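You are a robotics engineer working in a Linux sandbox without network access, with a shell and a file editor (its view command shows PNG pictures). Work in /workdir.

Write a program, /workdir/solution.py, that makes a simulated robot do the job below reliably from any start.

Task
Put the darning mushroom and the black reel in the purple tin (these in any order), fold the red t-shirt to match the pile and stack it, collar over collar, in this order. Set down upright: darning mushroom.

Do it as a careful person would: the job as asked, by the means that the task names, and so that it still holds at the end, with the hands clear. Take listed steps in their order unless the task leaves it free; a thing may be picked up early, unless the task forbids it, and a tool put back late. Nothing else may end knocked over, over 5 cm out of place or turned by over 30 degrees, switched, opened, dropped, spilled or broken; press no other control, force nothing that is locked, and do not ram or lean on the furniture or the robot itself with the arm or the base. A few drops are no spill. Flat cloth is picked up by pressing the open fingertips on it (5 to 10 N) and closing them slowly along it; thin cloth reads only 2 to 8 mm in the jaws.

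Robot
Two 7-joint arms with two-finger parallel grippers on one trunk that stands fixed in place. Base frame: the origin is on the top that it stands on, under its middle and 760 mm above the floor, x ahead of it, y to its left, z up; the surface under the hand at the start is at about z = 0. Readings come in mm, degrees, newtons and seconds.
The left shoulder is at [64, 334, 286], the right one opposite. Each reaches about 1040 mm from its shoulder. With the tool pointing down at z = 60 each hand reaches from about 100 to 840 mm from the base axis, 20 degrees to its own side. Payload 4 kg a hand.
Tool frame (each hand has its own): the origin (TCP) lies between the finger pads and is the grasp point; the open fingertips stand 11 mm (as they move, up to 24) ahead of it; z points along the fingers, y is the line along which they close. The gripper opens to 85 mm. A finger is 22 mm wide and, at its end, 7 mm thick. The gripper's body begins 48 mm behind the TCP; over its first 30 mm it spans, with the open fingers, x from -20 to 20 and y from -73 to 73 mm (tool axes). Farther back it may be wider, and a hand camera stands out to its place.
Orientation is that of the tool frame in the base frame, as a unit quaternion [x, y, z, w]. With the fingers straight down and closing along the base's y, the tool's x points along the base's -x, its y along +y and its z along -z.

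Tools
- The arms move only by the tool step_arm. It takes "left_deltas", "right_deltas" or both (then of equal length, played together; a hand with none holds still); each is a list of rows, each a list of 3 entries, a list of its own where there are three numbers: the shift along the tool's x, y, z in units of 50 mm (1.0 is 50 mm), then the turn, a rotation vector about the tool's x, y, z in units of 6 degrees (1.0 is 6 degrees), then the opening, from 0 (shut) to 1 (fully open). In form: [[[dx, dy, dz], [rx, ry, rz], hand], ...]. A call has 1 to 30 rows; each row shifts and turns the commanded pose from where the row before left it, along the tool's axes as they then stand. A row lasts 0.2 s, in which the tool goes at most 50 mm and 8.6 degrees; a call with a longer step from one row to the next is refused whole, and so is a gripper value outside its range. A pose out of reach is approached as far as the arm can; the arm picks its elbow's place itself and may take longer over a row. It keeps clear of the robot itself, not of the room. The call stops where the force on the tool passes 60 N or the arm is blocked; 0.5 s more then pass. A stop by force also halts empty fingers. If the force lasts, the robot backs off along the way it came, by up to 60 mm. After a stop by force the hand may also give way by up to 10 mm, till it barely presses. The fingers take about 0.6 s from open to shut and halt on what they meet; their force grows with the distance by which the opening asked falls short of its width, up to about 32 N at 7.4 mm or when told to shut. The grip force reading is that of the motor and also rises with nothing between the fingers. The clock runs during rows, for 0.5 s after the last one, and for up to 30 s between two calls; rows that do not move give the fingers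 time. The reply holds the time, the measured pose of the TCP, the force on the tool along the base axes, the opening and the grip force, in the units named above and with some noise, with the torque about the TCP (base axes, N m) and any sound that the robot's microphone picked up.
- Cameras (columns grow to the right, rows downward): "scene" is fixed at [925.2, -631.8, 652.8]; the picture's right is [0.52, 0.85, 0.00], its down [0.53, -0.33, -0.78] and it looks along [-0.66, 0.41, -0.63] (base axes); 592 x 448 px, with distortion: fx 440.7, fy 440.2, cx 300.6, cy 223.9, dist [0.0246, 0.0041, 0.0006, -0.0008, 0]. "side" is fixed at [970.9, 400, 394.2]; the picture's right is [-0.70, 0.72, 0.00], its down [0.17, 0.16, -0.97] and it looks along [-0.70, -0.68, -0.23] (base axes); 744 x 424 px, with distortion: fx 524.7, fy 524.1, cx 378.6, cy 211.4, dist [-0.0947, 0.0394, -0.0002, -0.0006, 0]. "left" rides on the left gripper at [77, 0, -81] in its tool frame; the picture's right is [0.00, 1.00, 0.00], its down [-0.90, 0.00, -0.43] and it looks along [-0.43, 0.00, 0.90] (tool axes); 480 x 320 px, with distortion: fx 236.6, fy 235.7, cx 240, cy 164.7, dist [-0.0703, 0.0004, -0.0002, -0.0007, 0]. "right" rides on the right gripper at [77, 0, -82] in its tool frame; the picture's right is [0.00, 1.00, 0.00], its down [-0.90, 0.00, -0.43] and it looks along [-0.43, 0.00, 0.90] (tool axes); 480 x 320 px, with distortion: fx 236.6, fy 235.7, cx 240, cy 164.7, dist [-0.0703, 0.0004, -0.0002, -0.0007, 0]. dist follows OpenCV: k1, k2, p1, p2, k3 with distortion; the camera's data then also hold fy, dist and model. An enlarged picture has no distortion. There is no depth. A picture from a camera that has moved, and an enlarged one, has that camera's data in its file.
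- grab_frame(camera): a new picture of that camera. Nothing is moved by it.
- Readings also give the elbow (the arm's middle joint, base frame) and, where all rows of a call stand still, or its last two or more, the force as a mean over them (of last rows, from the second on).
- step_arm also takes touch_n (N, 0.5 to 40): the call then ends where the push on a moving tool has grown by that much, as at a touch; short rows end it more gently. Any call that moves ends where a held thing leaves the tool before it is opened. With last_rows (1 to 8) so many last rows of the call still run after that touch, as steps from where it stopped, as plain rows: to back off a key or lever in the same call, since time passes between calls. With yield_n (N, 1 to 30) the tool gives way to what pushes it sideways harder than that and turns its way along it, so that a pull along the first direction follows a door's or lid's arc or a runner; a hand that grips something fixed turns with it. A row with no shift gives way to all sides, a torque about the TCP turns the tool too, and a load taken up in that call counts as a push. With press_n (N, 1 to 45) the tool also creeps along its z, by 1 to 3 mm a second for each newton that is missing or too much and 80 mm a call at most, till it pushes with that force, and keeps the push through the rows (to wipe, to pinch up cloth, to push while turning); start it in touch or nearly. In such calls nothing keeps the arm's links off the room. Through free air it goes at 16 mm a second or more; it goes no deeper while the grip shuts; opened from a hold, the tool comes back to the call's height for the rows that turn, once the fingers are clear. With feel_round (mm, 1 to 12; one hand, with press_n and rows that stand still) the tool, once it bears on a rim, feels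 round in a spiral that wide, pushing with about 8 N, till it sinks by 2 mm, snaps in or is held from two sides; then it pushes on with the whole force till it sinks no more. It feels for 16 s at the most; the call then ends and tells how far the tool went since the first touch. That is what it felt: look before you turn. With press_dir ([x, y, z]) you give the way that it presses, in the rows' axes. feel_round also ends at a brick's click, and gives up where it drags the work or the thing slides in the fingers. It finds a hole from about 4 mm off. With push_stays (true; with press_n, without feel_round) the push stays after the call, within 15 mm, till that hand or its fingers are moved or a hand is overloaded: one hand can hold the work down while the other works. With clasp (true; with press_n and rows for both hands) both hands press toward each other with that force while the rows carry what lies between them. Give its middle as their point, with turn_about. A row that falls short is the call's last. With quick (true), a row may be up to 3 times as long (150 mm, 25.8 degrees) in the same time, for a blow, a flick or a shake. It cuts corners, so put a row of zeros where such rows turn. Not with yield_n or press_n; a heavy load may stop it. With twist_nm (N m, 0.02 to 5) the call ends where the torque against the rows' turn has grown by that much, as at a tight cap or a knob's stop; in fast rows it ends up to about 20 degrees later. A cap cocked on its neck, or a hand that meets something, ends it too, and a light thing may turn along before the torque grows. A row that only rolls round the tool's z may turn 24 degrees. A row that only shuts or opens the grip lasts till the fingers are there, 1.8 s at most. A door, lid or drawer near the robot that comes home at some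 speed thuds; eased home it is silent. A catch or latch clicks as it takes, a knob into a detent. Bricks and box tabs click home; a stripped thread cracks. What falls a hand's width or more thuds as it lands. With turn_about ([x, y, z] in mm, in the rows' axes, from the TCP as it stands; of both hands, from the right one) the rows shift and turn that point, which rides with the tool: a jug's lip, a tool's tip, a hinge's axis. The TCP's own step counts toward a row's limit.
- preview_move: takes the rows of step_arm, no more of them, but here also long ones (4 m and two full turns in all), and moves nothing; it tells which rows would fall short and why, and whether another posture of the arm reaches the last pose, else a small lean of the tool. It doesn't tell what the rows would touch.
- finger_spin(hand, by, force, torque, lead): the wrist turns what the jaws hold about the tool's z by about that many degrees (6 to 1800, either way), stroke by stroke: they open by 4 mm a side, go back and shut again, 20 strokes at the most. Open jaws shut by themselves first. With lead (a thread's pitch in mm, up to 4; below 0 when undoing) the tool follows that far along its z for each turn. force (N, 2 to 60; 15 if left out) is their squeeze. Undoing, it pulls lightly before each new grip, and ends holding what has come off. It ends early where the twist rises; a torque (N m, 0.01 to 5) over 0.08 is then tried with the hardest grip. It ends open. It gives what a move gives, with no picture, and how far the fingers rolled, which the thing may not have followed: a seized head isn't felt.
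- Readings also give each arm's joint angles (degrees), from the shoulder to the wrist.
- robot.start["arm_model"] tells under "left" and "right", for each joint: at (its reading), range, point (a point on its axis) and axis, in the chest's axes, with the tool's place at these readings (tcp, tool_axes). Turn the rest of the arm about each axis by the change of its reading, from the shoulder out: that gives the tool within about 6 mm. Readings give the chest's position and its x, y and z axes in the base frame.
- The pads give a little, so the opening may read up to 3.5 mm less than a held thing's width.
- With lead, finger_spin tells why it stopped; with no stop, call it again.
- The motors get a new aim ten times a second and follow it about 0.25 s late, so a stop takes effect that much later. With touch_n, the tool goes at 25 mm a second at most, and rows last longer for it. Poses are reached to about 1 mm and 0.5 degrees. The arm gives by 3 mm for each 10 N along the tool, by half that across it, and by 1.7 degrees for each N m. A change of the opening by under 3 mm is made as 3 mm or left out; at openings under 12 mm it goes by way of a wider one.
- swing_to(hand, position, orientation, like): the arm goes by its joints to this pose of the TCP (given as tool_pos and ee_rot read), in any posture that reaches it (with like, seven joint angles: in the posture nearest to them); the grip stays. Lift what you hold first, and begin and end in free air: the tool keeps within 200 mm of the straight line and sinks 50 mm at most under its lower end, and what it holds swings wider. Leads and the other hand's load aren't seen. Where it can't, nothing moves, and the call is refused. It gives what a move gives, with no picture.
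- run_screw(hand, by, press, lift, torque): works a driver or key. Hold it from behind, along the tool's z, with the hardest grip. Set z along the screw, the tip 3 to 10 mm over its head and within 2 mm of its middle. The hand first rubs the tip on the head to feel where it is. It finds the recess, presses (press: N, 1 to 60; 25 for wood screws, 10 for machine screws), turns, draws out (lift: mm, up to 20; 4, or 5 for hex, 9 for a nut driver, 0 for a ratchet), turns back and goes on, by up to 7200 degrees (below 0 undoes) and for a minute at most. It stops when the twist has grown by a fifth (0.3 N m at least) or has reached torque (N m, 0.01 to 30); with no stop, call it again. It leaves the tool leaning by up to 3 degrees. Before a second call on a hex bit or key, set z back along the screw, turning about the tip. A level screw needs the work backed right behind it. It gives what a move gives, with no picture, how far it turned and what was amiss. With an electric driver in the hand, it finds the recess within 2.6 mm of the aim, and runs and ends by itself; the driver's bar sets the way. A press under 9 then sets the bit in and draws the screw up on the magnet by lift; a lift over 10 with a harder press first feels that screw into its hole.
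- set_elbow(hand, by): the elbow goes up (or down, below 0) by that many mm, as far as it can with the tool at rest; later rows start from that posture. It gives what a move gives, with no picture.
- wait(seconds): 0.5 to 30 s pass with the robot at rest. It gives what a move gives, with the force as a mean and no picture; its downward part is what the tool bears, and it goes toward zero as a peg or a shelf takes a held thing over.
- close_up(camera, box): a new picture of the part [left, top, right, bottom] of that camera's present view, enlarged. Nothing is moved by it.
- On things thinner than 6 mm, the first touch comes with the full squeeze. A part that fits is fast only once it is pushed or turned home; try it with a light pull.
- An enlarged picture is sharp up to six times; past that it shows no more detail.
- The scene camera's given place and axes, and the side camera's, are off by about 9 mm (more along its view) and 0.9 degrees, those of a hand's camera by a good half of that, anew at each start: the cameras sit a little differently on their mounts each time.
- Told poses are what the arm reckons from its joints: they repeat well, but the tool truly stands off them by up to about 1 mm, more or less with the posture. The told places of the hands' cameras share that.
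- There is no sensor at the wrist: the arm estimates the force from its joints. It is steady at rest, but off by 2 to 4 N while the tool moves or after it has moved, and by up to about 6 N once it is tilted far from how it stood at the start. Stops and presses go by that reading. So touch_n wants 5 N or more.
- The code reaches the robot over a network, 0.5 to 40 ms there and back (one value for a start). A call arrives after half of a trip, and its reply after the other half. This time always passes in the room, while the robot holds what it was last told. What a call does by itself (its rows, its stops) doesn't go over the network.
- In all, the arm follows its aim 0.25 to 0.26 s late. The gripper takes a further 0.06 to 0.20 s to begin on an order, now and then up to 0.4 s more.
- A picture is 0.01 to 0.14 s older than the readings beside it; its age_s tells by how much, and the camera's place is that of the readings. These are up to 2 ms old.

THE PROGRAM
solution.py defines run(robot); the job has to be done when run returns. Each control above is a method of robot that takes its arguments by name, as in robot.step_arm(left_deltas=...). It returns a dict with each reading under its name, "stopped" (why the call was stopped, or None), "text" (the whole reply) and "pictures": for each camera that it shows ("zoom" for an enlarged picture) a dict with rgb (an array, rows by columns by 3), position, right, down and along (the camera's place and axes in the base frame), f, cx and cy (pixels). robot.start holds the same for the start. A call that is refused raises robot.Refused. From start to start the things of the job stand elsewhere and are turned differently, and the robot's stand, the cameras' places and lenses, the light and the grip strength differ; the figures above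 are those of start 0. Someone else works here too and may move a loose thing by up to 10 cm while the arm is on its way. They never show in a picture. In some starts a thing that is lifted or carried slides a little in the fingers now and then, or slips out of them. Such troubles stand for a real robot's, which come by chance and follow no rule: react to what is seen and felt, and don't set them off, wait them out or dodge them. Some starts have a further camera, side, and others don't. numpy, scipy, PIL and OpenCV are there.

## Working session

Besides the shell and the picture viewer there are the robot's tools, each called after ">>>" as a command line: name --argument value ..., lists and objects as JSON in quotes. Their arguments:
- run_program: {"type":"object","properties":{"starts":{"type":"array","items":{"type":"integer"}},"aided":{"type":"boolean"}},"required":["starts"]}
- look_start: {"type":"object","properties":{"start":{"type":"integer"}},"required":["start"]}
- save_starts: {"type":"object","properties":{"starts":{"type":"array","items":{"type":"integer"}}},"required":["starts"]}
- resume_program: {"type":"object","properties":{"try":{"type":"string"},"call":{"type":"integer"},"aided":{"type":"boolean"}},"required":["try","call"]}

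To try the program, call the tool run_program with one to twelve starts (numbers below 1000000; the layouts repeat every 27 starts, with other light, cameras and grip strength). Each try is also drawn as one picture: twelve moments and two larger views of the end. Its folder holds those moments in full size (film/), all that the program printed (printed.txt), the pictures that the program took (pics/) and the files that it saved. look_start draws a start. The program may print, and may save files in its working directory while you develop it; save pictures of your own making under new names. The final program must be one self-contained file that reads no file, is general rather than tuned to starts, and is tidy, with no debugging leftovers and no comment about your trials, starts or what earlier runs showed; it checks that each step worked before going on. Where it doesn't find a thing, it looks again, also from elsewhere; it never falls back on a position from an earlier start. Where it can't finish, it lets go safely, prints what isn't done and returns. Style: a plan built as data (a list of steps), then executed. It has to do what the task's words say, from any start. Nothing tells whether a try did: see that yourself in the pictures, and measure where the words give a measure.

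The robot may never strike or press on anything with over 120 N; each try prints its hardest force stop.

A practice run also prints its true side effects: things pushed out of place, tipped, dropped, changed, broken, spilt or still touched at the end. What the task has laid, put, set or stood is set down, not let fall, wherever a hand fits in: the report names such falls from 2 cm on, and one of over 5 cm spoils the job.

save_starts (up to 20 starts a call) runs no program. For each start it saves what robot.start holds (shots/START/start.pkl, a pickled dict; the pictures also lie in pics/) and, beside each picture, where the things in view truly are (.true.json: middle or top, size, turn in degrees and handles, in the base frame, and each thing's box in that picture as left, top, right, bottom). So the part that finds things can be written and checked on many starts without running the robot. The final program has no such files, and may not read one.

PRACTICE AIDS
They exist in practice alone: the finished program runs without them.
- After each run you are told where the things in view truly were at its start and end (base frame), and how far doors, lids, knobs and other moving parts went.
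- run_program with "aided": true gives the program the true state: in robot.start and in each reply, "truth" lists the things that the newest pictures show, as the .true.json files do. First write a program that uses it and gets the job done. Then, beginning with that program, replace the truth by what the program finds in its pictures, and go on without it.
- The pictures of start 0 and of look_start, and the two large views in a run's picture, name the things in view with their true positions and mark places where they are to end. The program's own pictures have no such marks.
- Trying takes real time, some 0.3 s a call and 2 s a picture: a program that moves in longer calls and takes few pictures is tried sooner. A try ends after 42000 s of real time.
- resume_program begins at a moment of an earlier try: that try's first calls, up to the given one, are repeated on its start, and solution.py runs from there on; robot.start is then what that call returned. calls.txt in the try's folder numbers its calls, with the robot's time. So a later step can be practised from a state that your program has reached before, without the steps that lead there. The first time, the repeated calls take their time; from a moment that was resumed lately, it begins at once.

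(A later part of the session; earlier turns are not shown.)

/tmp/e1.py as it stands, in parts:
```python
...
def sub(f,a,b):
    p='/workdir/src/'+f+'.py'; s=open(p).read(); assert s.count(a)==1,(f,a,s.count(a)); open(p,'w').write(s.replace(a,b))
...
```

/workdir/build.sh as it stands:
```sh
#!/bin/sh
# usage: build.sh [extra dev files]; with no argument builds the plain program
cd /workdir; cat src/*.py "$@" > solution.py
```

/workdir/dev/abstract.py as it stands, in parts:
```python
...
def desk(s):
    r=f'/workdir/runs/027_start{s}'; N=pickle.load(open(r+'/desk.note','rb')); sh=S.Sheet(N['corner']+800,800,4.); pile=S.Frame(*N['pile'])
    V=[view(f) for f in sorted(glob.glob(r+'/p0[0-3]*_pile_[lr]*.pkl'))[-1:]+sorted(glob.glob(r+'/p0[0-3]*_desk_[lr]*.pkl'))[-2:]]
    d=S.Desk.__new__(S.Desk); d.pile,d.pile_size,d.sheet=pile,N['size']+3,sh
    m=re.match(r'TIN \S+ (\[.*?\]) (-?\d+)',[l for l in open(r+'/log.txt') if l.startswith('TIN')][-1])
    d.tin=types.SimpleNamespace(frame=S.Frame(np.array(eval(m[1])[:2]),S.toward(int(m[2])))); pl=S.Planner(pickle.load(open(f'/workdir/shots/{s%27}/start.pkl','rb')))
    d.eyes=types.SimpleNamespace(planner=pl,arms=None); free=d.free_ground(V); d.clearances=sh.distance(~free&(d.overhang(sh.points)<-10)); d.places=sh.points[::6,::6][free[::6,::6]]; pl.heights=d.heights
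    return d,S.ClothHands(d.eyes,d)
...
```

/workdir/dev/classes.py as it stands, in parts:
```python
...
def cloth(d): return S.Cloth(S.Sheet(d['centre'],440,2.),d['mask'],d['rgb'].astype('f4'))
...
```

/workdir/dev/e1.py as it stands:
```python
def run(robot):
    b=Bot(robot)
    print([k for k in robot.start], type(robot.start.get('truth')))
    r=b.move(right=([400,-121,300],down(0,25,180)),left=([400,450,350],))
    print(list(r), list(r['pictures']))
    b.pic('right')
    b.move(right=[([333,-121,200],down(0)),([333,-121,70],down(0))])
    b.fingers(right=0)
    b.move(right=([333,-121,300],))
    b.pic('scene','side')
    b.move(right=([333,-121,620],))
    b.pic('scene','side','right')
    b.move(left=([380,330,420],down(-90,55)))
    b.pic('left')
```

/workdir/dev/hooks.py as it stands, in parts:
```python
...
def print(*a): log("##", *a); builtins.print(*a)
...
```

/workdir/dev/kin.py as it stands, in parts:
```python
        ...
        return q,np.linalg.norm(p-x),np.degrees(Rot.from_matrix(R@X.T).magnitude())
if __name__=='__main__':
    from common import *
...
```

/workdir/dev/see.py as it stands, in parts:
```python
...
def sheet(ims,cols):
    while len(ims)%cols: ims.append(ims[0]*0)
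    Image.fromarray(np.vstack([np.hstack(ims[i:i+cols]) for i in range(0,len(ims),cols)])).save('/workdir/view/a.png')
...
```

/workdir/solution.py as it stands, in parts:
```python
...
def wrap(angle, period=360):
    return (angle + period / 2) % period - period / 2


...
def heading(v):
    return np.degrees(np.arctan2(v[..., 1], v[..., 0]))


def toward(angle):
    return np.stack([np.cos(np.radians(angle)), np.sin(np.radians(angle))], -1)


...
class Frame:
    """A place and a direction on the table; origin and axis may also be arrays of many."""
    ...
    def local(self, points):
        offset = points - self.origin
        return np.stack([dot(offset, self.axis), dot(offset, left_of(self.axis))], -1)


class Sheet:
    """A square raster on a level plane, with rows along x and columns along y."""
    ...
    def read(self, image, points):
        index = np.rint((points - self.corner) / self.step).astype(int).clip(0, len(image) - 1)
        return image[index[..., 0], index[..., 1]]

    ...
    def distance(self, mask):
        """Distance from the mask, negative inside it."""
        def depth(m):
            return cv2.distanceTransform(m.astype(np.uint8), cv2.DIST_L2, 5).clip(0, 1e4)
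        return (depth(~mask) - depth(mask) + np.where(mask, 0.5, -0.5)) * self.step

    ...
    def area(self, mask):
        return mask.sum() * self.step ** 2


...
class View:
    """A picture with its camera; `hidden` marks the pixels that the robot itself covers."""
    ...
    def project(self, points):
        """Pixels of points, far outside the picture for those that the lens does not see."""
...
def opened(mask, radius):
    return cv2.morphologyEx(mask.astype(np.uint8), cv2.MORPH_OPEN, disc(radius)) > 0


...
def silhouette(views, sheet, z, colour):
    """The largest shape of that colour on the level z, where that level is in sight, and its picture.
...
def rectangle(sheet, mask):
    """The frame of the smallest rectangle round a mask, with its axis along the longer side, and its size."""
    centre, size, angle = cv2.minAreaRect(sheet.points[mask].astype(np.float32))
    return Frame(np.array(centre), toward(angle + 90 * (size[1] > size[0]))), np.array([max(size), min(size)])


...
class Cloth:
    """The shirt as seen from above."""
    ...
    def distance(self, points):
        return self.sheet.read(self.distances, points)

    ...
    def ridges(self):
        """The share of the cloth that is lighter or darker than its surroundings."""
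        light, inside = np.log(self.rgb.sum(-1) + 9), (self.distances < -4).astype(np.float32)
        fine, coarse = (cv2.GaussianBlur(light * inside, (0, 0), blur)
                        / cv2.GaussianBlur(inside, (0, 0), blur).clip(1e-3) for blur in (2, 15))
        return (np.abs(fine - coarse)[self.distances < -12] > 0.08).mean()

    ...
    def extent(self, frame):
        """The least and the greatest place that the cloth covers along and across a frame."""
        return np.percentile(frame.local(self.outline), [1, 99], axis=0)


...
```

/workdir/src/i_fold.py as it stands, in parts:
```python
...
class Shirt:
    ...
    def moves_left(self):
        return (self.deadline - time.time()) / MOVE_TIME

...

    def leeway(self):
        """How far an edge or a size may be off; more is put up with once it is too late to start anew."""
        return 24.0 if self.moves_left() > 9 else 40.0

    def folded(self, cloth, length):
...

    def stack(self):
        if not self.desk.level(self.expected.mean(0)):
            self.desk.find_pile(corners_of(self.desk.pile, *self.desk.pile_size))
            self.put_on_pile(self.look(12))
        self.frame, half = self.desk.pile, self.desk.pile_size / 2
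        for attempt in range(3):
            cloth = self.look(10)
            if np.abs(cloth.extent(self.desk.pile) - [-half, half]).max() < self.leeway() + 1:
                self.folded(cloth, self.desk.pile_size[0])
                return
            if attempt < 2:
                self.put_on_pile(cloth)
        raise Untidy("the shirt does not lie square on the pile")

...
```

```bash
cd /workdir; grep -n "def inspect" -A42 src/*.py | cut -d- -f2- | cut -c1-140; sed -n '/^class Cloth/,/^def neckline/p' src/d_shirt.py; grep -n "^class View" -A50 src/*.py | cut -d- -f2- | cut -c1-140; grep -n "def rectangle" -A14 src/*.py; grep -n "^class Sheet" -A40 src/*.py | cut -d- -f2-;  grep -n "def find_pile" -A32 src/*.py | cut -d- -f2-
```

```text
src/c_sight.py:259:    def inspect(self, colour, z, area, expected, heights=(360, 440, 520, 600)):
260-        """The shape of a coloured thing from above, put together from as many views as it takes.
261-
262-        Gives the hand that looked last and its view, and the raster with the thing's mask and picture.
263-        """
264-        views = []
265-        for attempt in range(4):
266-            centre = (expected.min(0) + expected.max(0)) / 2
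267-            hand, view = self.overlook(at_level(expected + (30 + 15 * attempt) * unit(expected - centre), z), heights)
268-            sheet = Sheet(centre, 440, 2.0)
269-            views = sorted(views + [view], key=lambda one: -silhouette([one], sheet, z, colour)[0].sum())
270-            mask, known, picture = silhouette(views, sheet, z, colour)
271-            if sheet.area(mask) < 0.3 * area:
272-                views, expected = [], ring(self.search(colour, z, area), 150)
273-                continue
274-            outline = sheet.outline(mask)
275-            cut = outline[sheet.read(sheet.distance(~known), outline) < 7]
276-            if attempt == 3 or not len(cut):
277-                return hand, view, sheet, mask, picture
278-            expected = np.r_[evenly(outline, 14), evenly(cut + 30 * unit(cut - outline.mean(0)), 14)]
279-        raise Trouble("a thing of the job is nowhere to be seen")
280-
281-
282-def evenly(points, count):
283-    return points[np.arange(count) * len(points) // count]
284-
285-
286-def at_level(points, z):
287-    return np.c_[points, np.full(len(points), z)]
288-
289-
290-def ring(centre, radius, count=10):
291-    return centre + radius * toward(np.arange(count) * 360 / count)
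292-
293-
class Cloth:
    """The shirt as seen from above."""

    def __init__(self, sheet, mask, rgb):
        self.sheet, self.mask, self.rgb = sheet, mask, rgb
        self.points = sheet.points[mask]
        self.centre = self.points.mean(0)
        self.outline = sheet.outline(mask)
        self.spread = sheet.area(mask) / SHIRT_AREA
        self.distances = sheet.distance(mask)

    def distance(self, points):
        return self.sheet.read(self.distances, points)

    def tip_at(self, point, radius=35.0):
        around = self.points[norm(self.points - point) < radius]
        return Tip(point, unit(around.mean(0) - point), len(around) * self.sheet.step ** 2 / (np.pi * radius ** 2))

    def tips(self):
        """The corners of the outline, the sharpest first."""
        around = disc(35 / self.sheet.step).astype(np.float32)
        share = self.sheet.read(cv2.filter2D(self.mask.astype(np.float32), -1, around / around.sum()), self.outline)
        tips = []
        for index in np.argsort(share):
            if (share[index] < 0.45 or not tips) and all(norm(self.outline[index] - tip.point) > 45 for tip in tips):
                tips.append(self.tip_at(self.outline[index]))
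        return tips

    def fit(self, lie):
        """The misfit and the frame with which that lie explains the outline best."""
        points = self.outline[::max(1, len(self.outline) // 140)]

        def misfit(middle, angle):
            return lie.misfit(Frame(Frame(middle[..., None, :], toward(angle)).at(*-lie.middle), toward(angle)), points)

        middles = self.centre + list(itertools.product(np.arange(-24.0, 25, 8), repeat=2))
        angles = np.arange(0.0, 360, 5)
        costs = np.array([misfit(middles, angle) for angle in angles])
        guesses = [np.r_[middles[costs[k].argmin()], angles[k]] for k in np.argsort(costs.min(1))[:2]]
        best = min((optimize.minimize(lambda p: misfit(p[:2], p[2]), guess, method="Nelder-Mead", options={
            "initial_simplex": guess + np.r_[np.zeros((1, 3)), np.diag([6.0, 6.0, 2.0])], "xatol": 0.3, "fatol": 1e-2})
            for guess in guesses), key=lambda fit: fit.fun)
        return best.fun, Frame(Frame(best.x[:2], toward(best.x[2])).at(*-lie.middle), toward(best.x[2]))

    def recognise(self):
        """The lie that explains the outline best and its frame, or None for both."""
        fits = [(*self.fit(lie), lie) for lie in LIES] if self.spread > 0.5 else []
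        misfit, frame, lie = min(fits, key=lambda fit: fit[0], default=(np.inf, None, None))
        return (lie, frame) if misfit < 9.5 else (None, None)

    def corners(self, lie, frame):
        """The tips that lie where the shirt has its corners; for one that is turned in, the nearest edge."""
        found, tips = {}, self.tips()
        for corner in lie.corners:
            place, inward = frame.at(*CORNERS[corner]), frame.turned(CORNER_INWARD[corner])
            near = [tip for tip in tips if norm(tip.point - place) < 62 and tip.inward @ inward > 0.5]
            distances = norm(self.outline - place)
            if near:
                found[corner] = min(near, key=lambda tip: norm(tip.point - place) + 200 * tip.share)
            elif distances.min() < 80:
                found[corner] = self.tip_at(self.outline[distances.argmin()])
        return found

    def ridges(self):
        """The share of the cloth that is lighter or darker than its surroundings."""
        light, inside = np.log(self.rgb.sum(-1) + 9), (self.distances < -4).astype(np.float32)
        fine, coarse = (cv2.GaussianBlur(light * inside, (0, 0), blur)
                        / cv2.GaussianBlur(inside, (0, 0), blur).clip(1e-3) for blur in (2, 15))
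        return (np.abs(fine - coarse)[self.distances < -12] > 0.08).mean()

    def roughness(self, frame):
        """Under 1 for a shirt whose body lies flat and smooth in this frame, however its sleeves lie."""
        places = frame.local(self.outline)
        body = places[(places[:, 0] < SLEEVE_ROOT) | (np.abs(places[:, 1]) < 150)]
        errors = PATTERN_SHEET.read(LIES[0].errors, body)
        return max(errors.mean() / 1.8, np.percentile(errors, 96) / 11.7, self.ridges() / 0.34)

    def extent(self, frame):
        """The least and the greatest place that the cloth covers along and across a frame."""
        return np.percentile(frame.local(self.outline), [1, 99], axis=0)


def neckline(view, nape, z, colour):
src/c_sight.py:6:class View:
7-    """A picture with its camera; `hidden` marks the pixels that the robot itself covers."""
8-
9-    def __init__(self, picture, gains=1.0):
10-        self.rgb = (picture["rgb"] * gains).astype(np.float32)
11-        self.position = np.array(picture["position"], float)
12-        self.axes = np.array([picture[name] for name in ("right", "down", "along")], float)
13-        self.focal = np.array([picture["f"], picture.get("fy", picture["f"])], float)
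14-        self.centre = np.array([picture["cx"], picture["cy"]], float)
15-        self.lens = np.array(picture.get("dist") if picture.get("dist") is not None else np.zeros(5), float)
16-        self.hidden = np.zeros(self.rgb.shape[:2], np.uint8)
17-
18-    def project(self, points):
19-        """Pixels of points, far outside the picture for those that the lens does not see."""
20-        local = (points - self.position) @ self.axes.T
21-        depth = np.maximum(local[..., 2], 1.0)
22-        x, y = local[..., 0] / depth, local[..., 1] / depth
23-        square = np.minimum(x * x + y * y, 2.5)
24-        k1, k2, p1, p2, k3 = self.lens
25-        scale = 1 + square * (k1 + square * (k2 + square * k3))
26-        bent = np.stack([x * scale + 2 * p1 * x * y + p2 * (square + 2 * x * x),
27-                         y * scale + p1 * (square + 2 * y * y) + 2 * p2 * x * y], -1)
28-        return (bent * self.focal + self.centre).clip(-4000, 4000)
29-
30-    def shows(self, points):
31-        columns, rows = self.project(points).T
32-        return ndimage.map_coordinates(1 - self.hidden, [rows, columns], order=0).all()
33-
34-    def hide_balls(self, balls, radii):
35-        height, width = self.hidden.shape
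36-        pixels = np.stack(np.meshgrid(np.arange(1.5, width, 4), np.arange(1.5, height, 4)), -1)
37-        matrix = np.array([[self.focal[0], 0, self.centre[0]], [0, self.focal[1], self.centre[1]], [0, 0, 1]])
38-        flat = cv2.undistortPoints(pixels.reshape(-1, 1, 2), matrix, self.lens)[:, 0]
39-        offsets = balls - self.position
40-        along = (unit(np.c_[flat, np.ones(len(flat))] @ self.axes) @ offsets.T).clip(0)
41-        covered = (dot(offsets, offsets) - along ** 2 < radii ** 2).any(1).reshape(pixels.shape[:2])
42-        self.hidden |= cv2.resize(covered.astype(np.uint8), (width, height), interpolation=cv2.INTER_NEAREST)
43-
44-    def hide_fingers(self, pose):
45-        half, tip = pose[GAP] / 2, finger_length(pose[GAP])
46-        for side in (1, -1):
47-            corners = np.array([(x * width, side * y, z) for x in (1, -1) for width, y, z in (
48-                (14, half - 3, tip + 4), (14, half + 12, tip + 4), (15, half - 3, tip - 42),
49-                (17, half + 24, tip - 36), (22, 0, -52), (22, 76, -45), (22, 76, -75), (22, 0, -75))])
50-            pixels = self.project(tcp_of(pose) + corners @ axes_of(pose).T)
51-            cv2.fillConvexPoly(self.hidden, cv2.convexHull(pixels.astype(np.int32)), 1)
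52-
53-    def from_above(self, sheet, z):
54-        """The picture laid on the level z, and where that level is in sight."""
55-        pixels = self.project(np.dstack([sheet.points, np.full(sheet.points.shape[:2], z)])).astype(np.float32)
56-        seen = cv2.remap(1 - self.hidden, pixels, None, cv2.INTER_NEAREST, borderValue=0) > 0
src/c_sight.py:137:def rectangle(sheet, mask):
src/c_sight.py-138-    """The frame of the smallest rectangle round a mask, with its axis along the longer side, and its size."""
src/c_sight.py-139-    centre, size, angle = cv2.minAreaRect(sheet.points[mask].astype(np.float32))
src/c_sight.py-140-    return Frame(np.array(centre), toward(angle + 90 * (size[1] > size[0]))), np.array([max(size), min(size)])
src/c_sight.py-141-
src/c_sight.py-142-
src/c_sight.py-143-def convex_hull(points):
src/c_sight.py-144-    return cv2.convexHull(points.astype(np.float32))[:, 0]
src/c_sight.py-145-
src/c_sight.py-146-
src/c_sight.py-147-def corners_of(frame, length, width):
src/c_sight.py-148-    return np.array([frame.at(u * length / 2, v * width / 2) for u, v in ((1, 1), (-1, 1), (-1, -1), (1, -1))])
src/c_sight.py-149-
src/c_sight.py-150-
src/c_sight.py-151-def camera_offset(views, gaps, pose):
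src/a_base.py:89:class Sheet:
90-    """A square raster on a level plane, with rows along x and columns along y."""
91-
92-    def __init__(self, centre, half, step):
93-        self.corner, self.step = np.asarray(centre[:2], float) - half, step
94-        ticks = np.arange(0, 2 * half + step, step)
95-        self.points = self.corner + np.stack(np.meshgrid(ticks, ticks, indexing="ij"), -1)
96-
97-    def read(self, image, points):
98-        index = np.rint((points - self.corner) / self.step).astype(int).clip(0, len(image) - 1)
99-        return image[index[..., 0], index[..., 1]]
100-
101-    def fill(self, polygon):
102-        image = np.zeros(self.points.shape[:2], np.uint8)
103-        corners = (np.asarray(polygon) - self.corner)[:, ::-1] / self.step
104-        return cv2.fillPoly(image, [np.rint(corners * 16).astype(np.int32)], 1, shift=4) > 0
105-
106-    def distance(self, mask):
107-        """Distance from the mask, negative inside it."""
108-        def depth(m):
109-            return cv2.distanceTransform(m.astype(np.uint8), cv2.DIST_L2, 5).clip(0, 1e4)
110-        return (depth(~mask) - depth(mask) + np.where(mask, 0.5, -0.5)) * self.step
111-
112-    def outline(self, mask):
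113-        contours = cv2.findContours(mask.astype(np.uint8), cv2.RETR_EXTERNAL, cv2.CHAIN_APPROX_NONE)[0]
114-        return self.corner + self.step * max(contours, key=len)[:, 0, ::-1]
115-
116-    def area(self, mask):
117-        return mask.sum() * self.step ** 2
118-
119-
src/f_desk.py:24:    def find_pile(self, expected):
25-        hand, view, sheet, mask, _ = self.eyes.inspect(is_yellow, PILE_EDGE, PILE_AREA, expected)
26-        frame, size = rectangle(sheet, opened(mask, 3))
27-        if not 0.75 < size.prod() / PILE_AREA < 1.3:
28-            raise Trouble("the pile is not seen clearly")
29-        close = self.eyes.close_up(hand, view, at_level(corners_of(frame, *size + 30), PILE_TOP))
30-        ends = [neckline(close, Frame(frame.at(way * (size[0] / 2 - 14)), way * frame.axis), PILE_TOP, is_yellow)
31-                for way in (1, -1)]
32-        self.pile, self.pile_size = Frame(frame.origin, frame.axis * np.sign(ends[1] - ends[0])), size + PILE_RIM
33-        return view
34-
35-    def overhang(self, points):
36-        """How far points lie beyond the table, which is trusted only as far out as the pile's board reaches."""
37-        return dot(points - self.pile.origin, self.pile.axis) - (self.pile_size[0] / 2 + 24)
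38-
39-    def free_ground(self, views):
40-        sheet = self.sheet
41-        wood, plain, shirt = (np.zeros(sheet.points.shape[:2], bool) for _ in range(3))
42-        for view in views:
43-            rgb, seen = view.from_above(sheet, 0)
44-            for mask, match in zip((wood, plain, shirt), (*table_tops(rgb), is_red(rgb))):
45-                mask |= match & seen
46-        shirt = sheet.distance(largest(opened(shirt, 2))) < 25
47-        blocked = sheet.fill(corners_of(self.pile, *self.pile_size + 27)) | (self.overhang(sheet.points) > 0)
48-        blocked |= sheet.distance(sheet.fill(corners_of(self.tin.frame, *TIN_SIZE))) < 28
49-        for centre, radius, _ in self.eyes.planner.columns:
50-            blocked |= norm(sheet.points - centre) < radius + 5
51-        plain = largest(opened(closed(plain, 1) & ~blocked, 3) | shirt)
52-        free = closed(opened(wood, 1) | plain, 3) & ~blocked
53-        labels = ndimage.label(~free)[0]
54-        specks = (np.bincount(labels.ravel()) * sheet.step ** 2 < 700)[labels]
55-        return largest(opened(free | specks, 12))
56-
```

```bash
cd /workdir; cat > /tmp/m33.py <<'E'
import json, numpy as np, cv2, sys
sys.path.insert(0,'/workdir')
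from solution import *
PRE={5400:'276_right',5402:'353_left',5404:'277_right',5405:'292_right',5406:'248_right',5409:'513_right',5411:'528_right',5413:'260_right',5417:'453_right',5420:'288_right',5422:'317_right',5425:'323_right'}
END={5400:('325_left',(439,-8),138),5402:('376_left',(405,260),91),5404:('299_left',(424,10),138),5405:('320_left',(404,284),90),5406:('270_left',(404,280),91),5409:('544_left',(436,13),133),5411:('550_left',(410,73),93),5413:('282_left',(442,-2),136),5417:('474_left',(441,-11),136),5420:('309_left',(450,-16),139),5422:('343_left',(403,284),91),5425:('367_left',(441,-11),136)}
def load(s,n):
    p=f'runs/032_start{s}/pics/{n}'
    j=json.load(open(p+'.json'));j['rgb']=cv2.imread(p+'.png')[...,::-1].astype(float)
    return View(j)
def cloth_of(s,n,z):
    v=load(s,n);c=v.position[:2]+v.axes[2,:2]*(v.position[2]-z)/-v.axes[2,2]
    sh=Sheet(c,440,2.0);mask,known,pic=silhouette([v],sh,z,is_red)
    return v,Cloth(sh,mask,pic)
def tile(v,fr,z,label):
    S=1.2;N=400
    u,w=np.meshgrid((np.arange(N)-N/2)/S,(np.arange(N)-N/2)/S)
    P=np.dstack([fr.origin[0]+w*fr.axis[0]-u*fr.axis[1],fr.origin[1]+w*fr.axis[1]+u*fr.axis[0],np.full(u.shape,float(z))])
    o=cv2.remap(v.rgb,v.project(P).astype(np.float32),None,cv2.INTER_CUBIC)[...,::-1]
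    o=np.ascontiguousarray(np.clip(o*200/np.percentile(o[100:300,120:280,2],90),0,255).astype(np.uint8))
    cv2.rectangle(o,(int(N/2-94.5*S),int(N/2-114.5*S)),(int(N/2+94.5*S),int(N/2+114.5*S)),(0,255,0),1)
    cv2.putText(o,label,(4,16),0,0.55,(255,255,255),2);return o
def measures(c,fr):
    e=c.extent(fr);size=e[1]-e[0];loc=fr.local(c.points)
    # median edges
    L=[]
    for k in (0,1):
        o=1-k;ts=np.linspace(e[0,o]+0.2*size[o],e[1,o]-0.2*size[o],13)
        lo=np.array([loc[np.abs(loc[:,o]-t)<3,k].min() for t in ts]);hi=np.array([loc[np.abs(loc[:,o]-t)<3,k].max() for t in ts])
        L+=[lo,hi]
    return e,size,c.sheet.area(c.mask)/size.prod(),L
if __name__=='__main__':
    tiles=[]
    for s,n in PRE.items():
        v,c=cloth_of(s,n,12)
        box=rectangle(c.sheet,c.sheet.distance(opened(c.mask,10))<1)[0]
        e,size,fill,L=measures(c,box)
        print(s,'pre size',size.round(),'fill %.3f'%fill,'area',round(c.sheet.area(c.mask)),'ridges %.2f'%c.ridges(),'edge ptp',[round(np.ptp(x)) for x in L])
        tiles.append(tile(v,box,12,str(s)))
    cv2.imwrite('view/r32_pre.png',np.vstack([np.hstack(tiles[i:i+4]) for i in (0,4,8)]))
    for s,(n,cc,t) in list(END.items())+[(5425,('344_left',(441,-11),136))]:
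        v,c=cloth_of(s,n,61)
        fr=Frame(np.array(cc,float),-toward(t+90))
        e,size,fill,L=measures(c,fr)
        box=rectangle(c.sheet,c.sheet.distance(opened(c.mask,10))<1)[0]
        e2,size2,fill2,_=measures(c,Frame(box.origin,toward(t+270+wrap(heading(box.axis)-t-270,90))))
        H=np.array([114.5,94.5])
        print(s,n,'off',(e-[-H,H]).round().ravel(),'size',size.round(),'fill %.3f own %.3f'%(fill,fill2),'turn %.1f'%wrap(heading(box.axis)-t-90,90),'ridges %.2f'%c.ridges(),
          'edges',[(round(x.min()-h),round(np.median(x)-h),round(x.max()-h)) for x,h in zip(L,(-H[0],H[0],-H[1],H[1]))])
E
python3 /tmp/m33.py
```

```text
5400 pre size [219. 211.] fill 0.925 area 42736 ridges 0.39 edge ptp [10, 4, 13, 6]
5402 pre size [222. 187.] fill 0.920 area 38204 ridges 0.43 edge ptp [21, 6, 3, 4]
5404 pre size [228. 199.] fill 0.905 area 41084 ridges 0.66 edge ptp [26, 5, 7, 2]
5405 pre size [228. 186.] fill 0.907 area 38444 ridges 0.51 edge ptp [25, 4, 10, 2]
5406 pre size [222. 184.] fill 0.918 area 37380 ridges 0.14 edge ptp [30, 6, 4, 7]
5409 pre size [218. 204.] fill 0.902 area 39996 ridges 0.45 edge ptp [18, 8, 6, 18]
5411 pre size [213. 203.] fill 0.924 area 39796 ridges 0.50 edge ptp [15, 7, 4, 3]
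5413 pre size [230. 213.] fill 0.918 area 45040 ridges 0.45 edge ptp [17, 6, 9, 1]
5417 pre size [233. 202.] fill 0.907 area 42812 ridges 0.59 edge ptp [26, 4, 5, 3]
5420 pre size [221. 210.] fill 0.907 area 42068 ridges 0.42 edge ptp [16, 6, 4, 11]
5422 pre size [230. 204.] fill 0.914 area 42908 ridges 0.68 edge ptp [7, 19, 15, 1]
5425 pre size [212. 192.] fill 0.938 area 38132 ridges 0.26 edge ptp [7, 5, 5, 4]
5400 325_left off [ -3. -16. -10.   4.] size [221. 210.] fill 0.857 own 0.878 turn -3.7 ridges 0.07 edges [(-4, 8, 16), (-26, -17, -11), (-16, -10, -6), (-6, 2, 5)]
5402 376_left off [  2.  -4. -12.  -5.] size [214. 188.] fill 0.900 own 0.900 turn 2.3 ridges 0.43 edges [(1, 8, 31), (-19, -16, -12), (-1, 0, 3), (-10, -9, -6)]
5404 299_left off [15. -6. 12.  6.] size [226. 201.] fill 0.863 own 0.901 turn 7.5 ridges 0.59 edges [(14, 29, 43), (-4, 4, 11), (-6, -4, -1), (-9, 1, 6)]
5405 320_left off [ 0. -6.  1.  1.] size [230. 196.] fill 0.892 own 0.910 turn -2.2 ridges 0.36 edges [(0, 16, 26), (-3, -1, 1), (-2, 2, 10), (-1, 1, 3)]
5406 270_left off [-0. 18.  8. 23.] size [237. 193.] fill 0.781 own 0.848 turn 5.2 ridges 0.06 edges [(-2, 8, 37), (-10, -1, 8), (18, 25, 32), (-17, 2, 23)]
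5409 544_left off [ 12. -31.   9. -30.] size [225. 191.] fill 0.867 own 0.897 turn -2.8 ridges 0.51 edges [(9, 21, 28), (-4, 2, 10), (-29, -22, -18), (-33, -31, -29)]
5411 550_left off [-11.  -7. -20.   8.] size [220. 204.] fill 0.864 own 0.908 turn 3.3 ridges 0.35 edges [(-13, 0, 24), (-27, -22, -20), (-7, -3, 0), (-5, -1, 2)]
5413 282_left off [ 12. -18.   6.   8.] size [223. 215.] fill 0.882 own 0.914 turn 3.8 ridges 0.39 edges [(12, 25, 33), (-1, 5, 6), (-18, -15, -11), (-6, 0, 6)]
5417 474_left off [ 23. -14.   4.  -5.] size [210. 198.] fill 0.942 own 0.942 turn 0.1 ridges 0.45 edges [(22, 29, 40), (0, 2, 4), (-14, -13, -11), (-9, -6, -5)]
5420 309_left off [ 16. -17.   6.   8.] size [219. 214.] fill 0.884 own 0.878 turn 2.5 ridges 0.39 edges [(15, 22, 33), (1, 5, 6), (-15, -12, -8), (-12, -2, 4)]
5422 343_left off [ 12. -14.   4.  -4.] size [221. 199.] fill 0.907 own 0.902 turn 0.7 ridges 0.67 edges [(8, 24, 29), (1, 2, 4), (-13, -11, -9), (-14, -9, -2)]
5425 367_left off [ 31. -23.  18. -15.] size [216. 197.] fill 0.781 own 0.873 turn -10.5 ridges 0.25 edges [(31, 44, 63), (-6, 14, 18), (-23, -8, -1), (-37, -21, -15)]
5425 344_left off [ 20. -31.   6. -19.] size [215. 201.] fill 0.784 own 0.917 turn -9.5 ridges 0.21 edges [(20, 33, 47), (-17, -3, 8), (-31, -20, -12), (-42, -26, -18)]
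```

View /workdir/view/r32_pre.png

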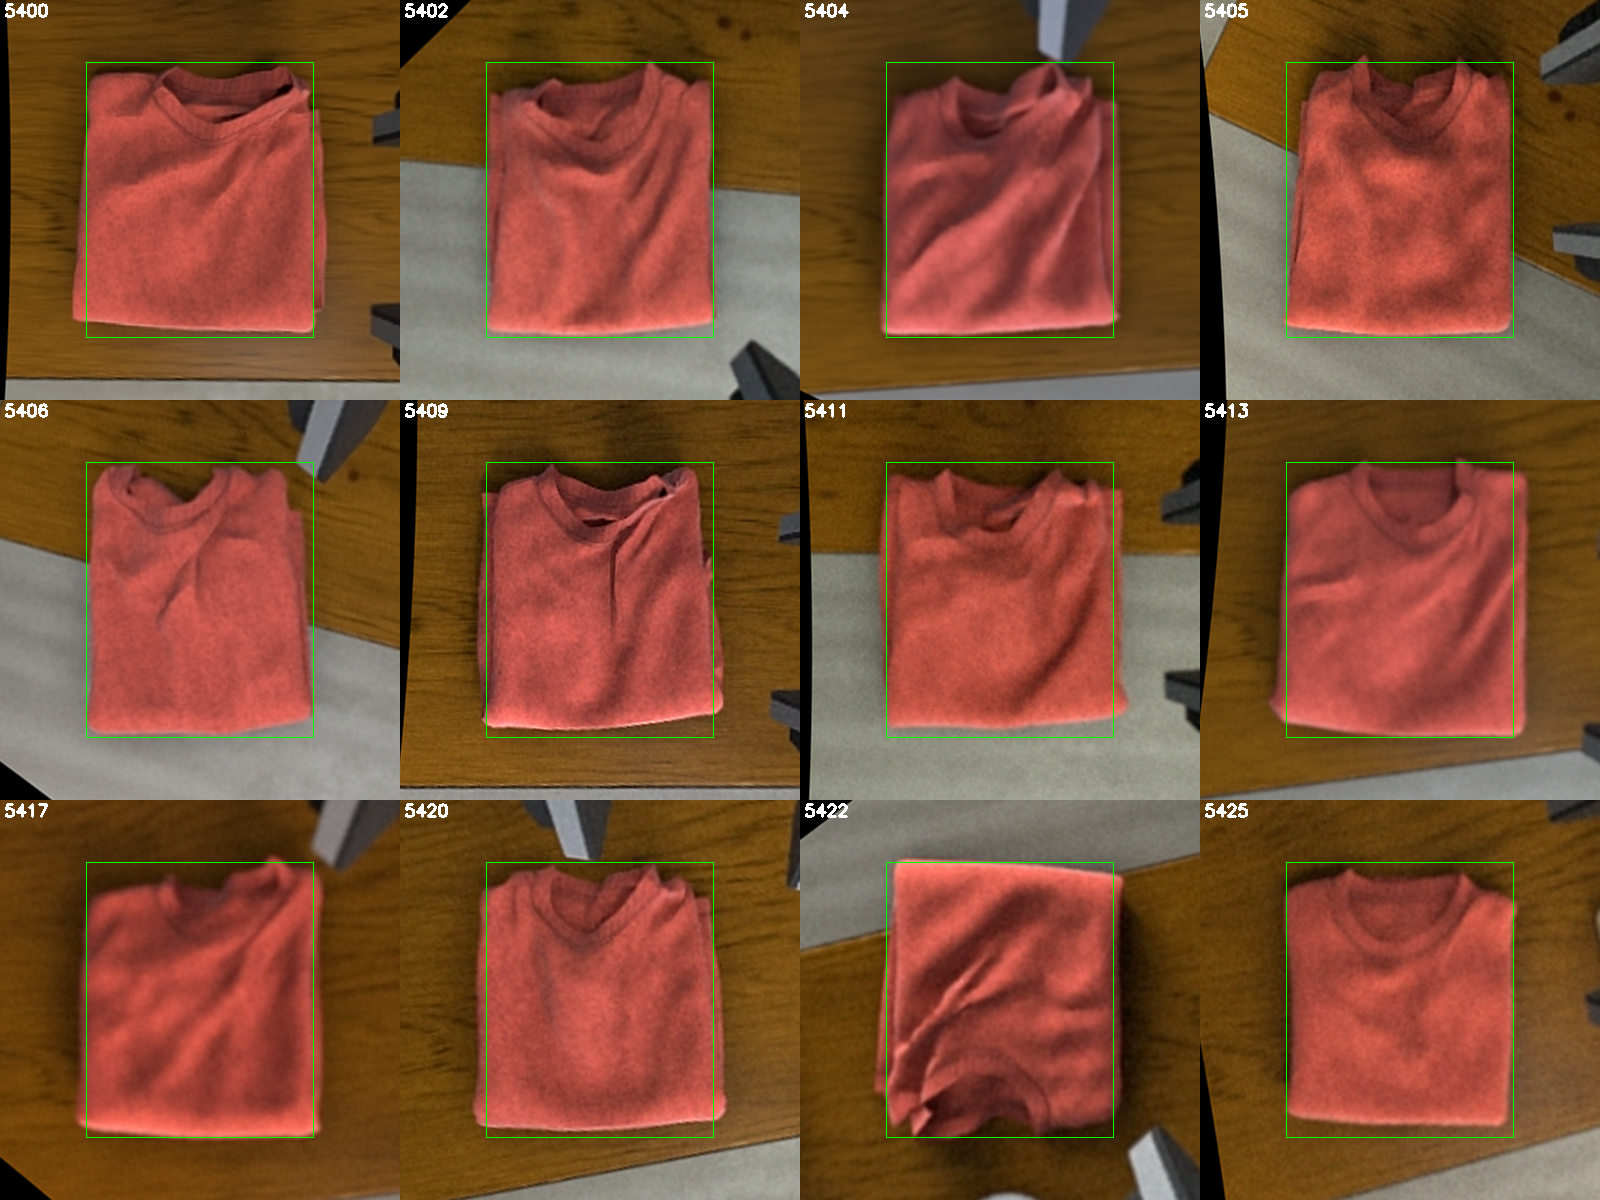

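```bash
cd /workdir; python3 - <<'E'
import cv2,glob,numpy as np
rows=[]
for d in ('031_start4321','031_start4325','031_start4340'):
    fs=sorted(glob.glob(f'runs/{d}/film/*.png'))
    ims=[cv2.resize(cv2.imread(f),(400,303)) for f in (fs[0],fs[-4],fs[-2],fs[-1])]
    for im,f in zip(ims,(fs[0],fs[-4],fs[-2],fs[-1])): cv2.putText(im,d[-4:]+' '+f.split('/')[-1],(4,16),0,0.5,(255,255,255),2)
    rows.append(np.hstack(ims))
cv2.imwrite('view/r31_redo.png',np.vstack(rows))
E
for s in 4321 4325 4340; do echo $s; cat runs/031_start$s/printed.txt | cut -c1-150 | tail -12; done
```

```text
4321
stack the shirt on the pile: the folded shirt is not square
spread the shirt face down: the shirt does not come to lie flat
spread the shirt face down: the shirt does not come to lie flat
spread the shirt face down: the shirt does not come to lie flat
spread the shirt face down: the shirt does not come to lie flat
spread the shirt face down: the shirt does not come to lie flat
spread the shirt face down: the shirt does not come to lie flat
spread the shirt face down: the shirt does not come to lie flat
spread the shirt face down: the shirt does not come to lie flat
not done: spread the shirt face down; fold in the shirt's left side; fold in the shirt's right side; fold the shirt's upper half down; stack the shirt
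BRIEF spread@4 g8.3/10.4 ext[[-130,-120],[80,85]] g8.3/12.0 moves 15 wall 13578
4325
spread the shirt face down: a hand did not reach its pose
stack the shirt on the pile: the folded shirt is not of the pile's size
spread the shirt face down: the shirt does not come to lie flat
spread the shirt face down: the shirt does not come to lie flat
spread the shirt face down: the shirt does not come to lie flat
spread the shirt face down: the shirt does not come to lie flat
spread the shirt face down: the shirt does not come to lie flat
spread the shirt face down: the shirt does not come to lie flat
spread the shirt face down: the shirt does not come to lie flat
not done: spread the shirt face down; fold in the shirt's left side; fold in the shirt's right side; fold the shirt's upper half down; stack the shirt
BRIEF spread@5 g9.2/8.8 ext[[-141,-101],[68,97]] g8.3/10.0 moves 13 wall 13675
4340
fold in the shirt's left side: the cloth does not come into the fingers
fold the shirt's upper half down: the folded shirt is not of the pile's size
spread the shirt face down: stopped in row 4 (left hand): the held thing left the tool; the commanded pose is now the measured one
spread the shirt face down: the shirt does not come to lie flat
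spread the shirt face down: the shirt does not come to lie flat
spread the shirt face down: the shirt does not come to lie flat
spread the shirt face down: the shirt does not come to lie flat
spread the shirt face down: the shirt does not come to lie flat
spread the shirt face down: the shirt does not come to lie flat
spread the shirt face down: the shirt does not come to lie flat
not done: spread the shirt face down; fold in the shirt's left side; fold in the shirt's right side; fold the shirt's upper half down; stack the shirt
BRIEF spread@4 moves 15 wall 13187
```

View /workdir/view/r31_redo.png

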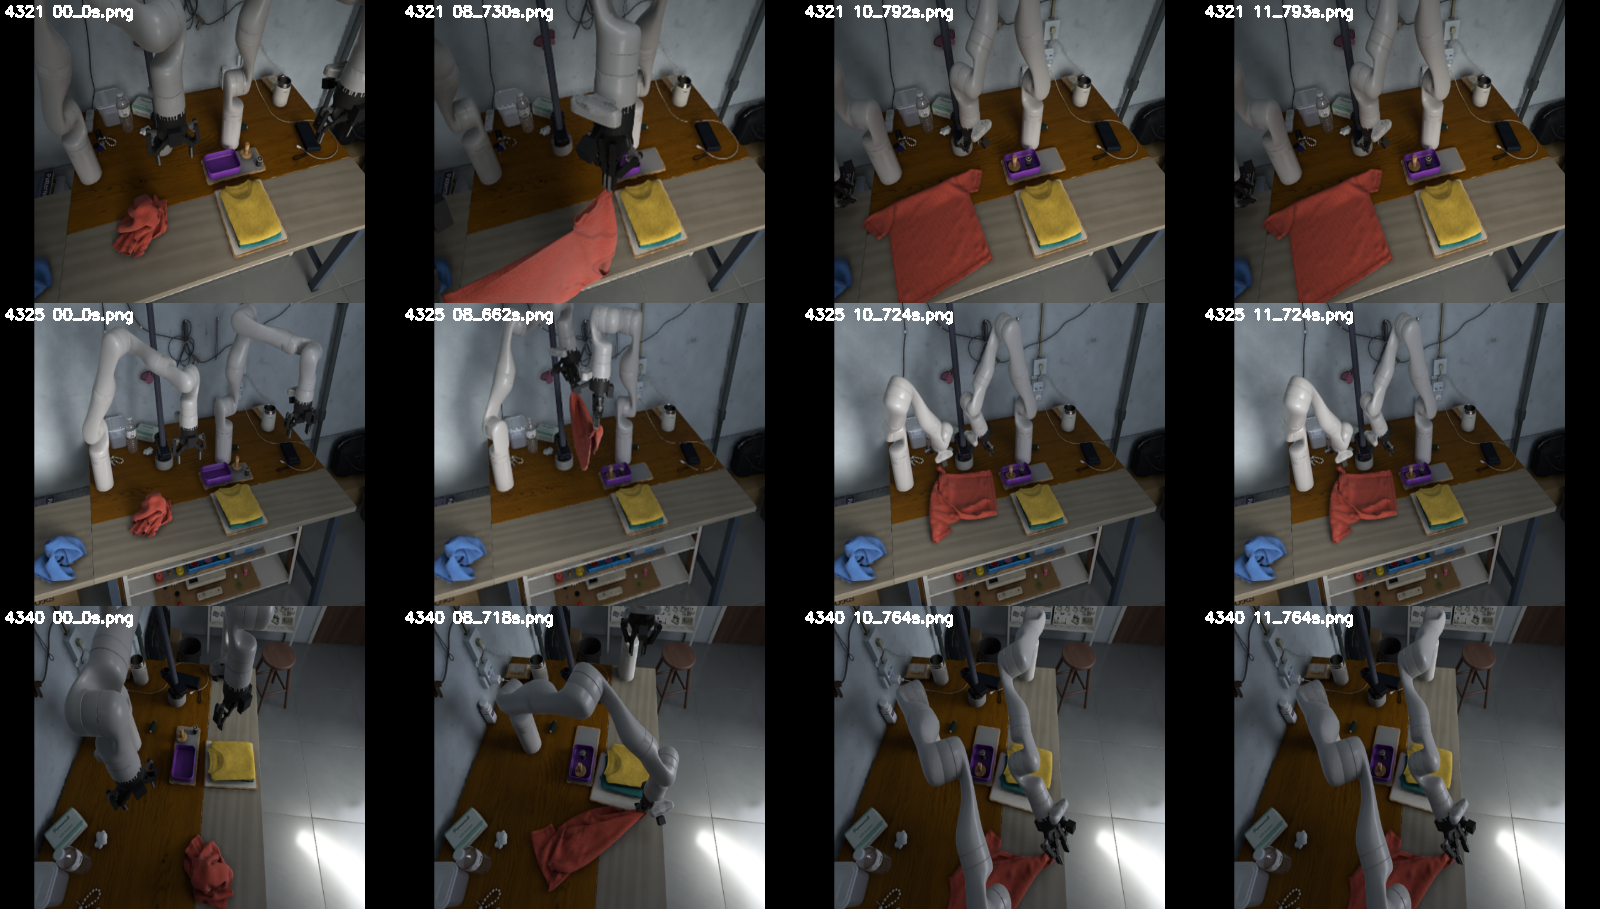

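View /workdir/runs/032_start5417/film.png

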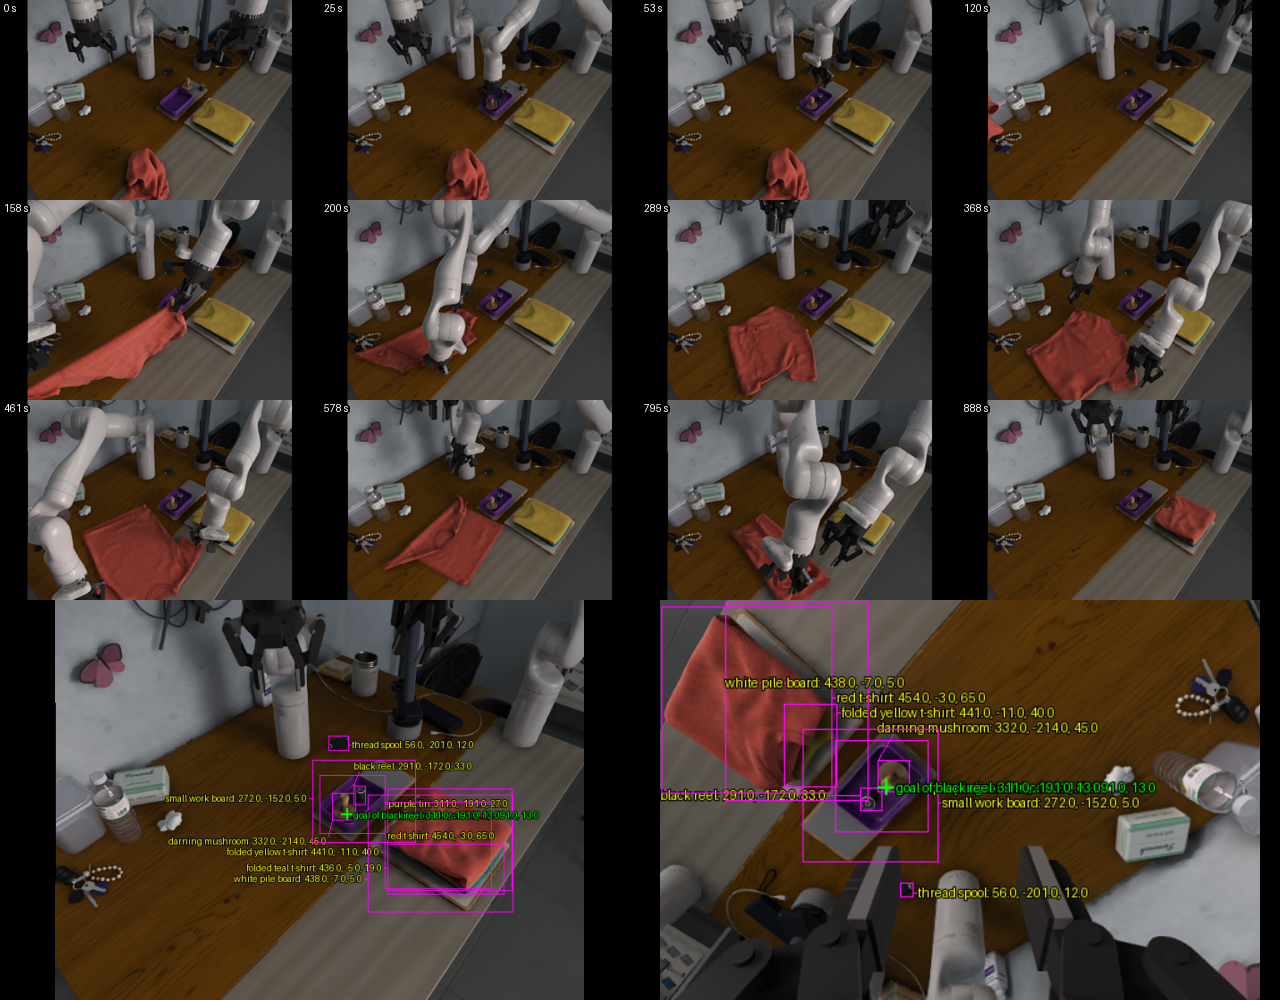

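```bash
cd /workdir; cat > /tmp/e42.py <<'E'
exec(open('/tmp/e1.py').read())
sub('i_fold.py','''    def leeway(self):
        """How far an edge or a size may be off; more is put up with once it is too late to start anew."""
        return 24.0 if self.moves_left() > 9 else 40.0
''','''    def may_start_anew(self):
        return self.moves_left() > 9

    def leeway(self):
        """How far an edge or a size may be off; more is put up with once it is too late to start anew."""
        return 24.0 if self.may_start_anew() else 40.0
''')
sub('i_fold.py','''    def stack(self):
''','''    def stack(self):
        """Lays the shirt on the pile; one that lies off it is moved, one that lies askew is folded anew."""
''')
sub('i_fold.py','''            if np.abs(cloth.extent(self.desk.pile) - [-half, half]).max() < self.leeway() + 1:
''','''            extent = cloth.extent(self.desk.pile)
            if self.may_start_anew() and cloth.sheet.area(cloth.mask) < 0.82 * np.ptp(extent, axis=0).prod():
                break
            if np.abs(extent - [-half, half]).max() < self.leeway() + 1:
''')
E
cat /tmp/e1.py; python3 /tmp/e42.py; ./build.sh; diff solution.py keep/final_032.py; grep -i "pile" runs/031_start4327/log.txt | head -5 | cut -c1-200; cat runs/031_start4327/desk.note | head -c 300 | strings | head -3; for s in 4327 4341 4343 4337 4342 4322 4331 4326 4330; do echo $s $(ls runs/031_start$s | grep -E "look.*pkl|pile.*pkl" | tail -5); done; ls mock
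```

```text
exec(open('/tmp/ed1.py').read().split('\nsub(')[0].split('\ncut(')[0]) if False else None
def sub(f,a,b):
    p='/workdir/src/'+f+'.py'; s=open(p).read(); assert s.count(a)==1,(f,a,s.count(a)); open(p,'w').write(s.replace(a,b))
def cut(f,a,z,new):
    p='/workdir/src/'+f+'.py'; s=open(p).read(); assert s.count(a)==1,(f,a,s.count(a)); i=s.index(a); j=s.index(z,i) if z else len(s); open(p,'w').write(s[:i]+new+s[j:])
  . pile t=59.2 n2 [4s] r [182 281 180 93 -8 12] F[1 -2 0] g38.8 j[69 40 -8 69 -6 61 21] 
  . pile t=62.2 swing [11s] r [413 23 420 45 0 7] F[1 -2 -1] g38.8 j[41 23 0 52 -6 100 2] like[42 24 0 52 0 100 3]
  . pile t=66.8 swing [16s] l [371 238 441 51 8 10] F[0 0 -1] g40.1 j[9 0 -20 79 13 98 -78] like[30 -1 0 80 0 99 -81]
NECK p020_pile_zleft.pkl 0.017 true face 
NECK p020_pile_zleft.pkl 0.126 true face 
4327 p136_look_left.pkl p137_pile_left.pkl p138_pile_zleft.pkl p139_look_right.pkl p155_look_left.pkl
4341 p140_pile_left.pkl p141_pile_zleft.pkl p142_look_left.pkl p143_look_left.pkl p159_look_left.pkl
4343 p130_look_right.pkl p131_pile_left.pkl p132_pile_zleft.pkl p133_look_right.pkl p151_look_left.pkl
4337 p091_look_right.pkl p092_pile_left.pkl p093_pile_zleft.pkl p094_look_right.pkl p110_look_left.pkl
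4342 p174_pile_zleft.pkl p175_look_right.pkl p176_look_right.pkl p194_look_right.pkl p195_look_right.pkl
4322 p205_look_right.pkl p208_look_right.pkl p211_look_right.pkl p214_look_right.pkl p217_look_right.pkl
4331 p135_look_left.pkl p136_pile_left.pkl p137_pile_zleft.pkl p138_look_right.pkl p154_look_left.pkl
4326 p149_pile_left.pkl p150_pile_zleft.pkl p151_look_right.pkl p167_look_left.pkl p183_look_left.pkl
4330 p144_look_right.pkl p145_pile_left.pkl p146_pile_zleft.pkl p147_look_right.pkl p165_look_right.pkl
m_start0
m_start1
m_start11
m_start2
resTraceback (most recent call last):
  File "/tmp/e42.py", line 2, in <module>
    sub('i_fold.py','''    def leeway(self):
    ~~~^^^^^^^^^^^^^^^^^^^^^^^^^^^^^^^^^^^^^
            """How far an edge or a size may be off; more is put up with once it is too late to start anew."""
            ^^^^^^^^^^^^^^^^^^^^^^^^^^^^^^^^^^^^^^^^^^^^^^^^^^^^^^^^^^^^^^^^^^^^^^^^^^^^^^^^^^^^^^^^^^^^^^^^^^
    ...<6 lines>...
            return 24.0 if self.may_start_anew() else 40.0
            ^^^^^^^^^^^^^^^^^^^^^^^^^^^^^^^^^^^^^^^^^^^^^^
    ''')
    ^^^^
  File "<string>", line 3, in sub
FileNotFoundError: [Errno 2] No such file or directory: '/workdir/src/i_fold.py.py'
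bash: strings: command not found
```

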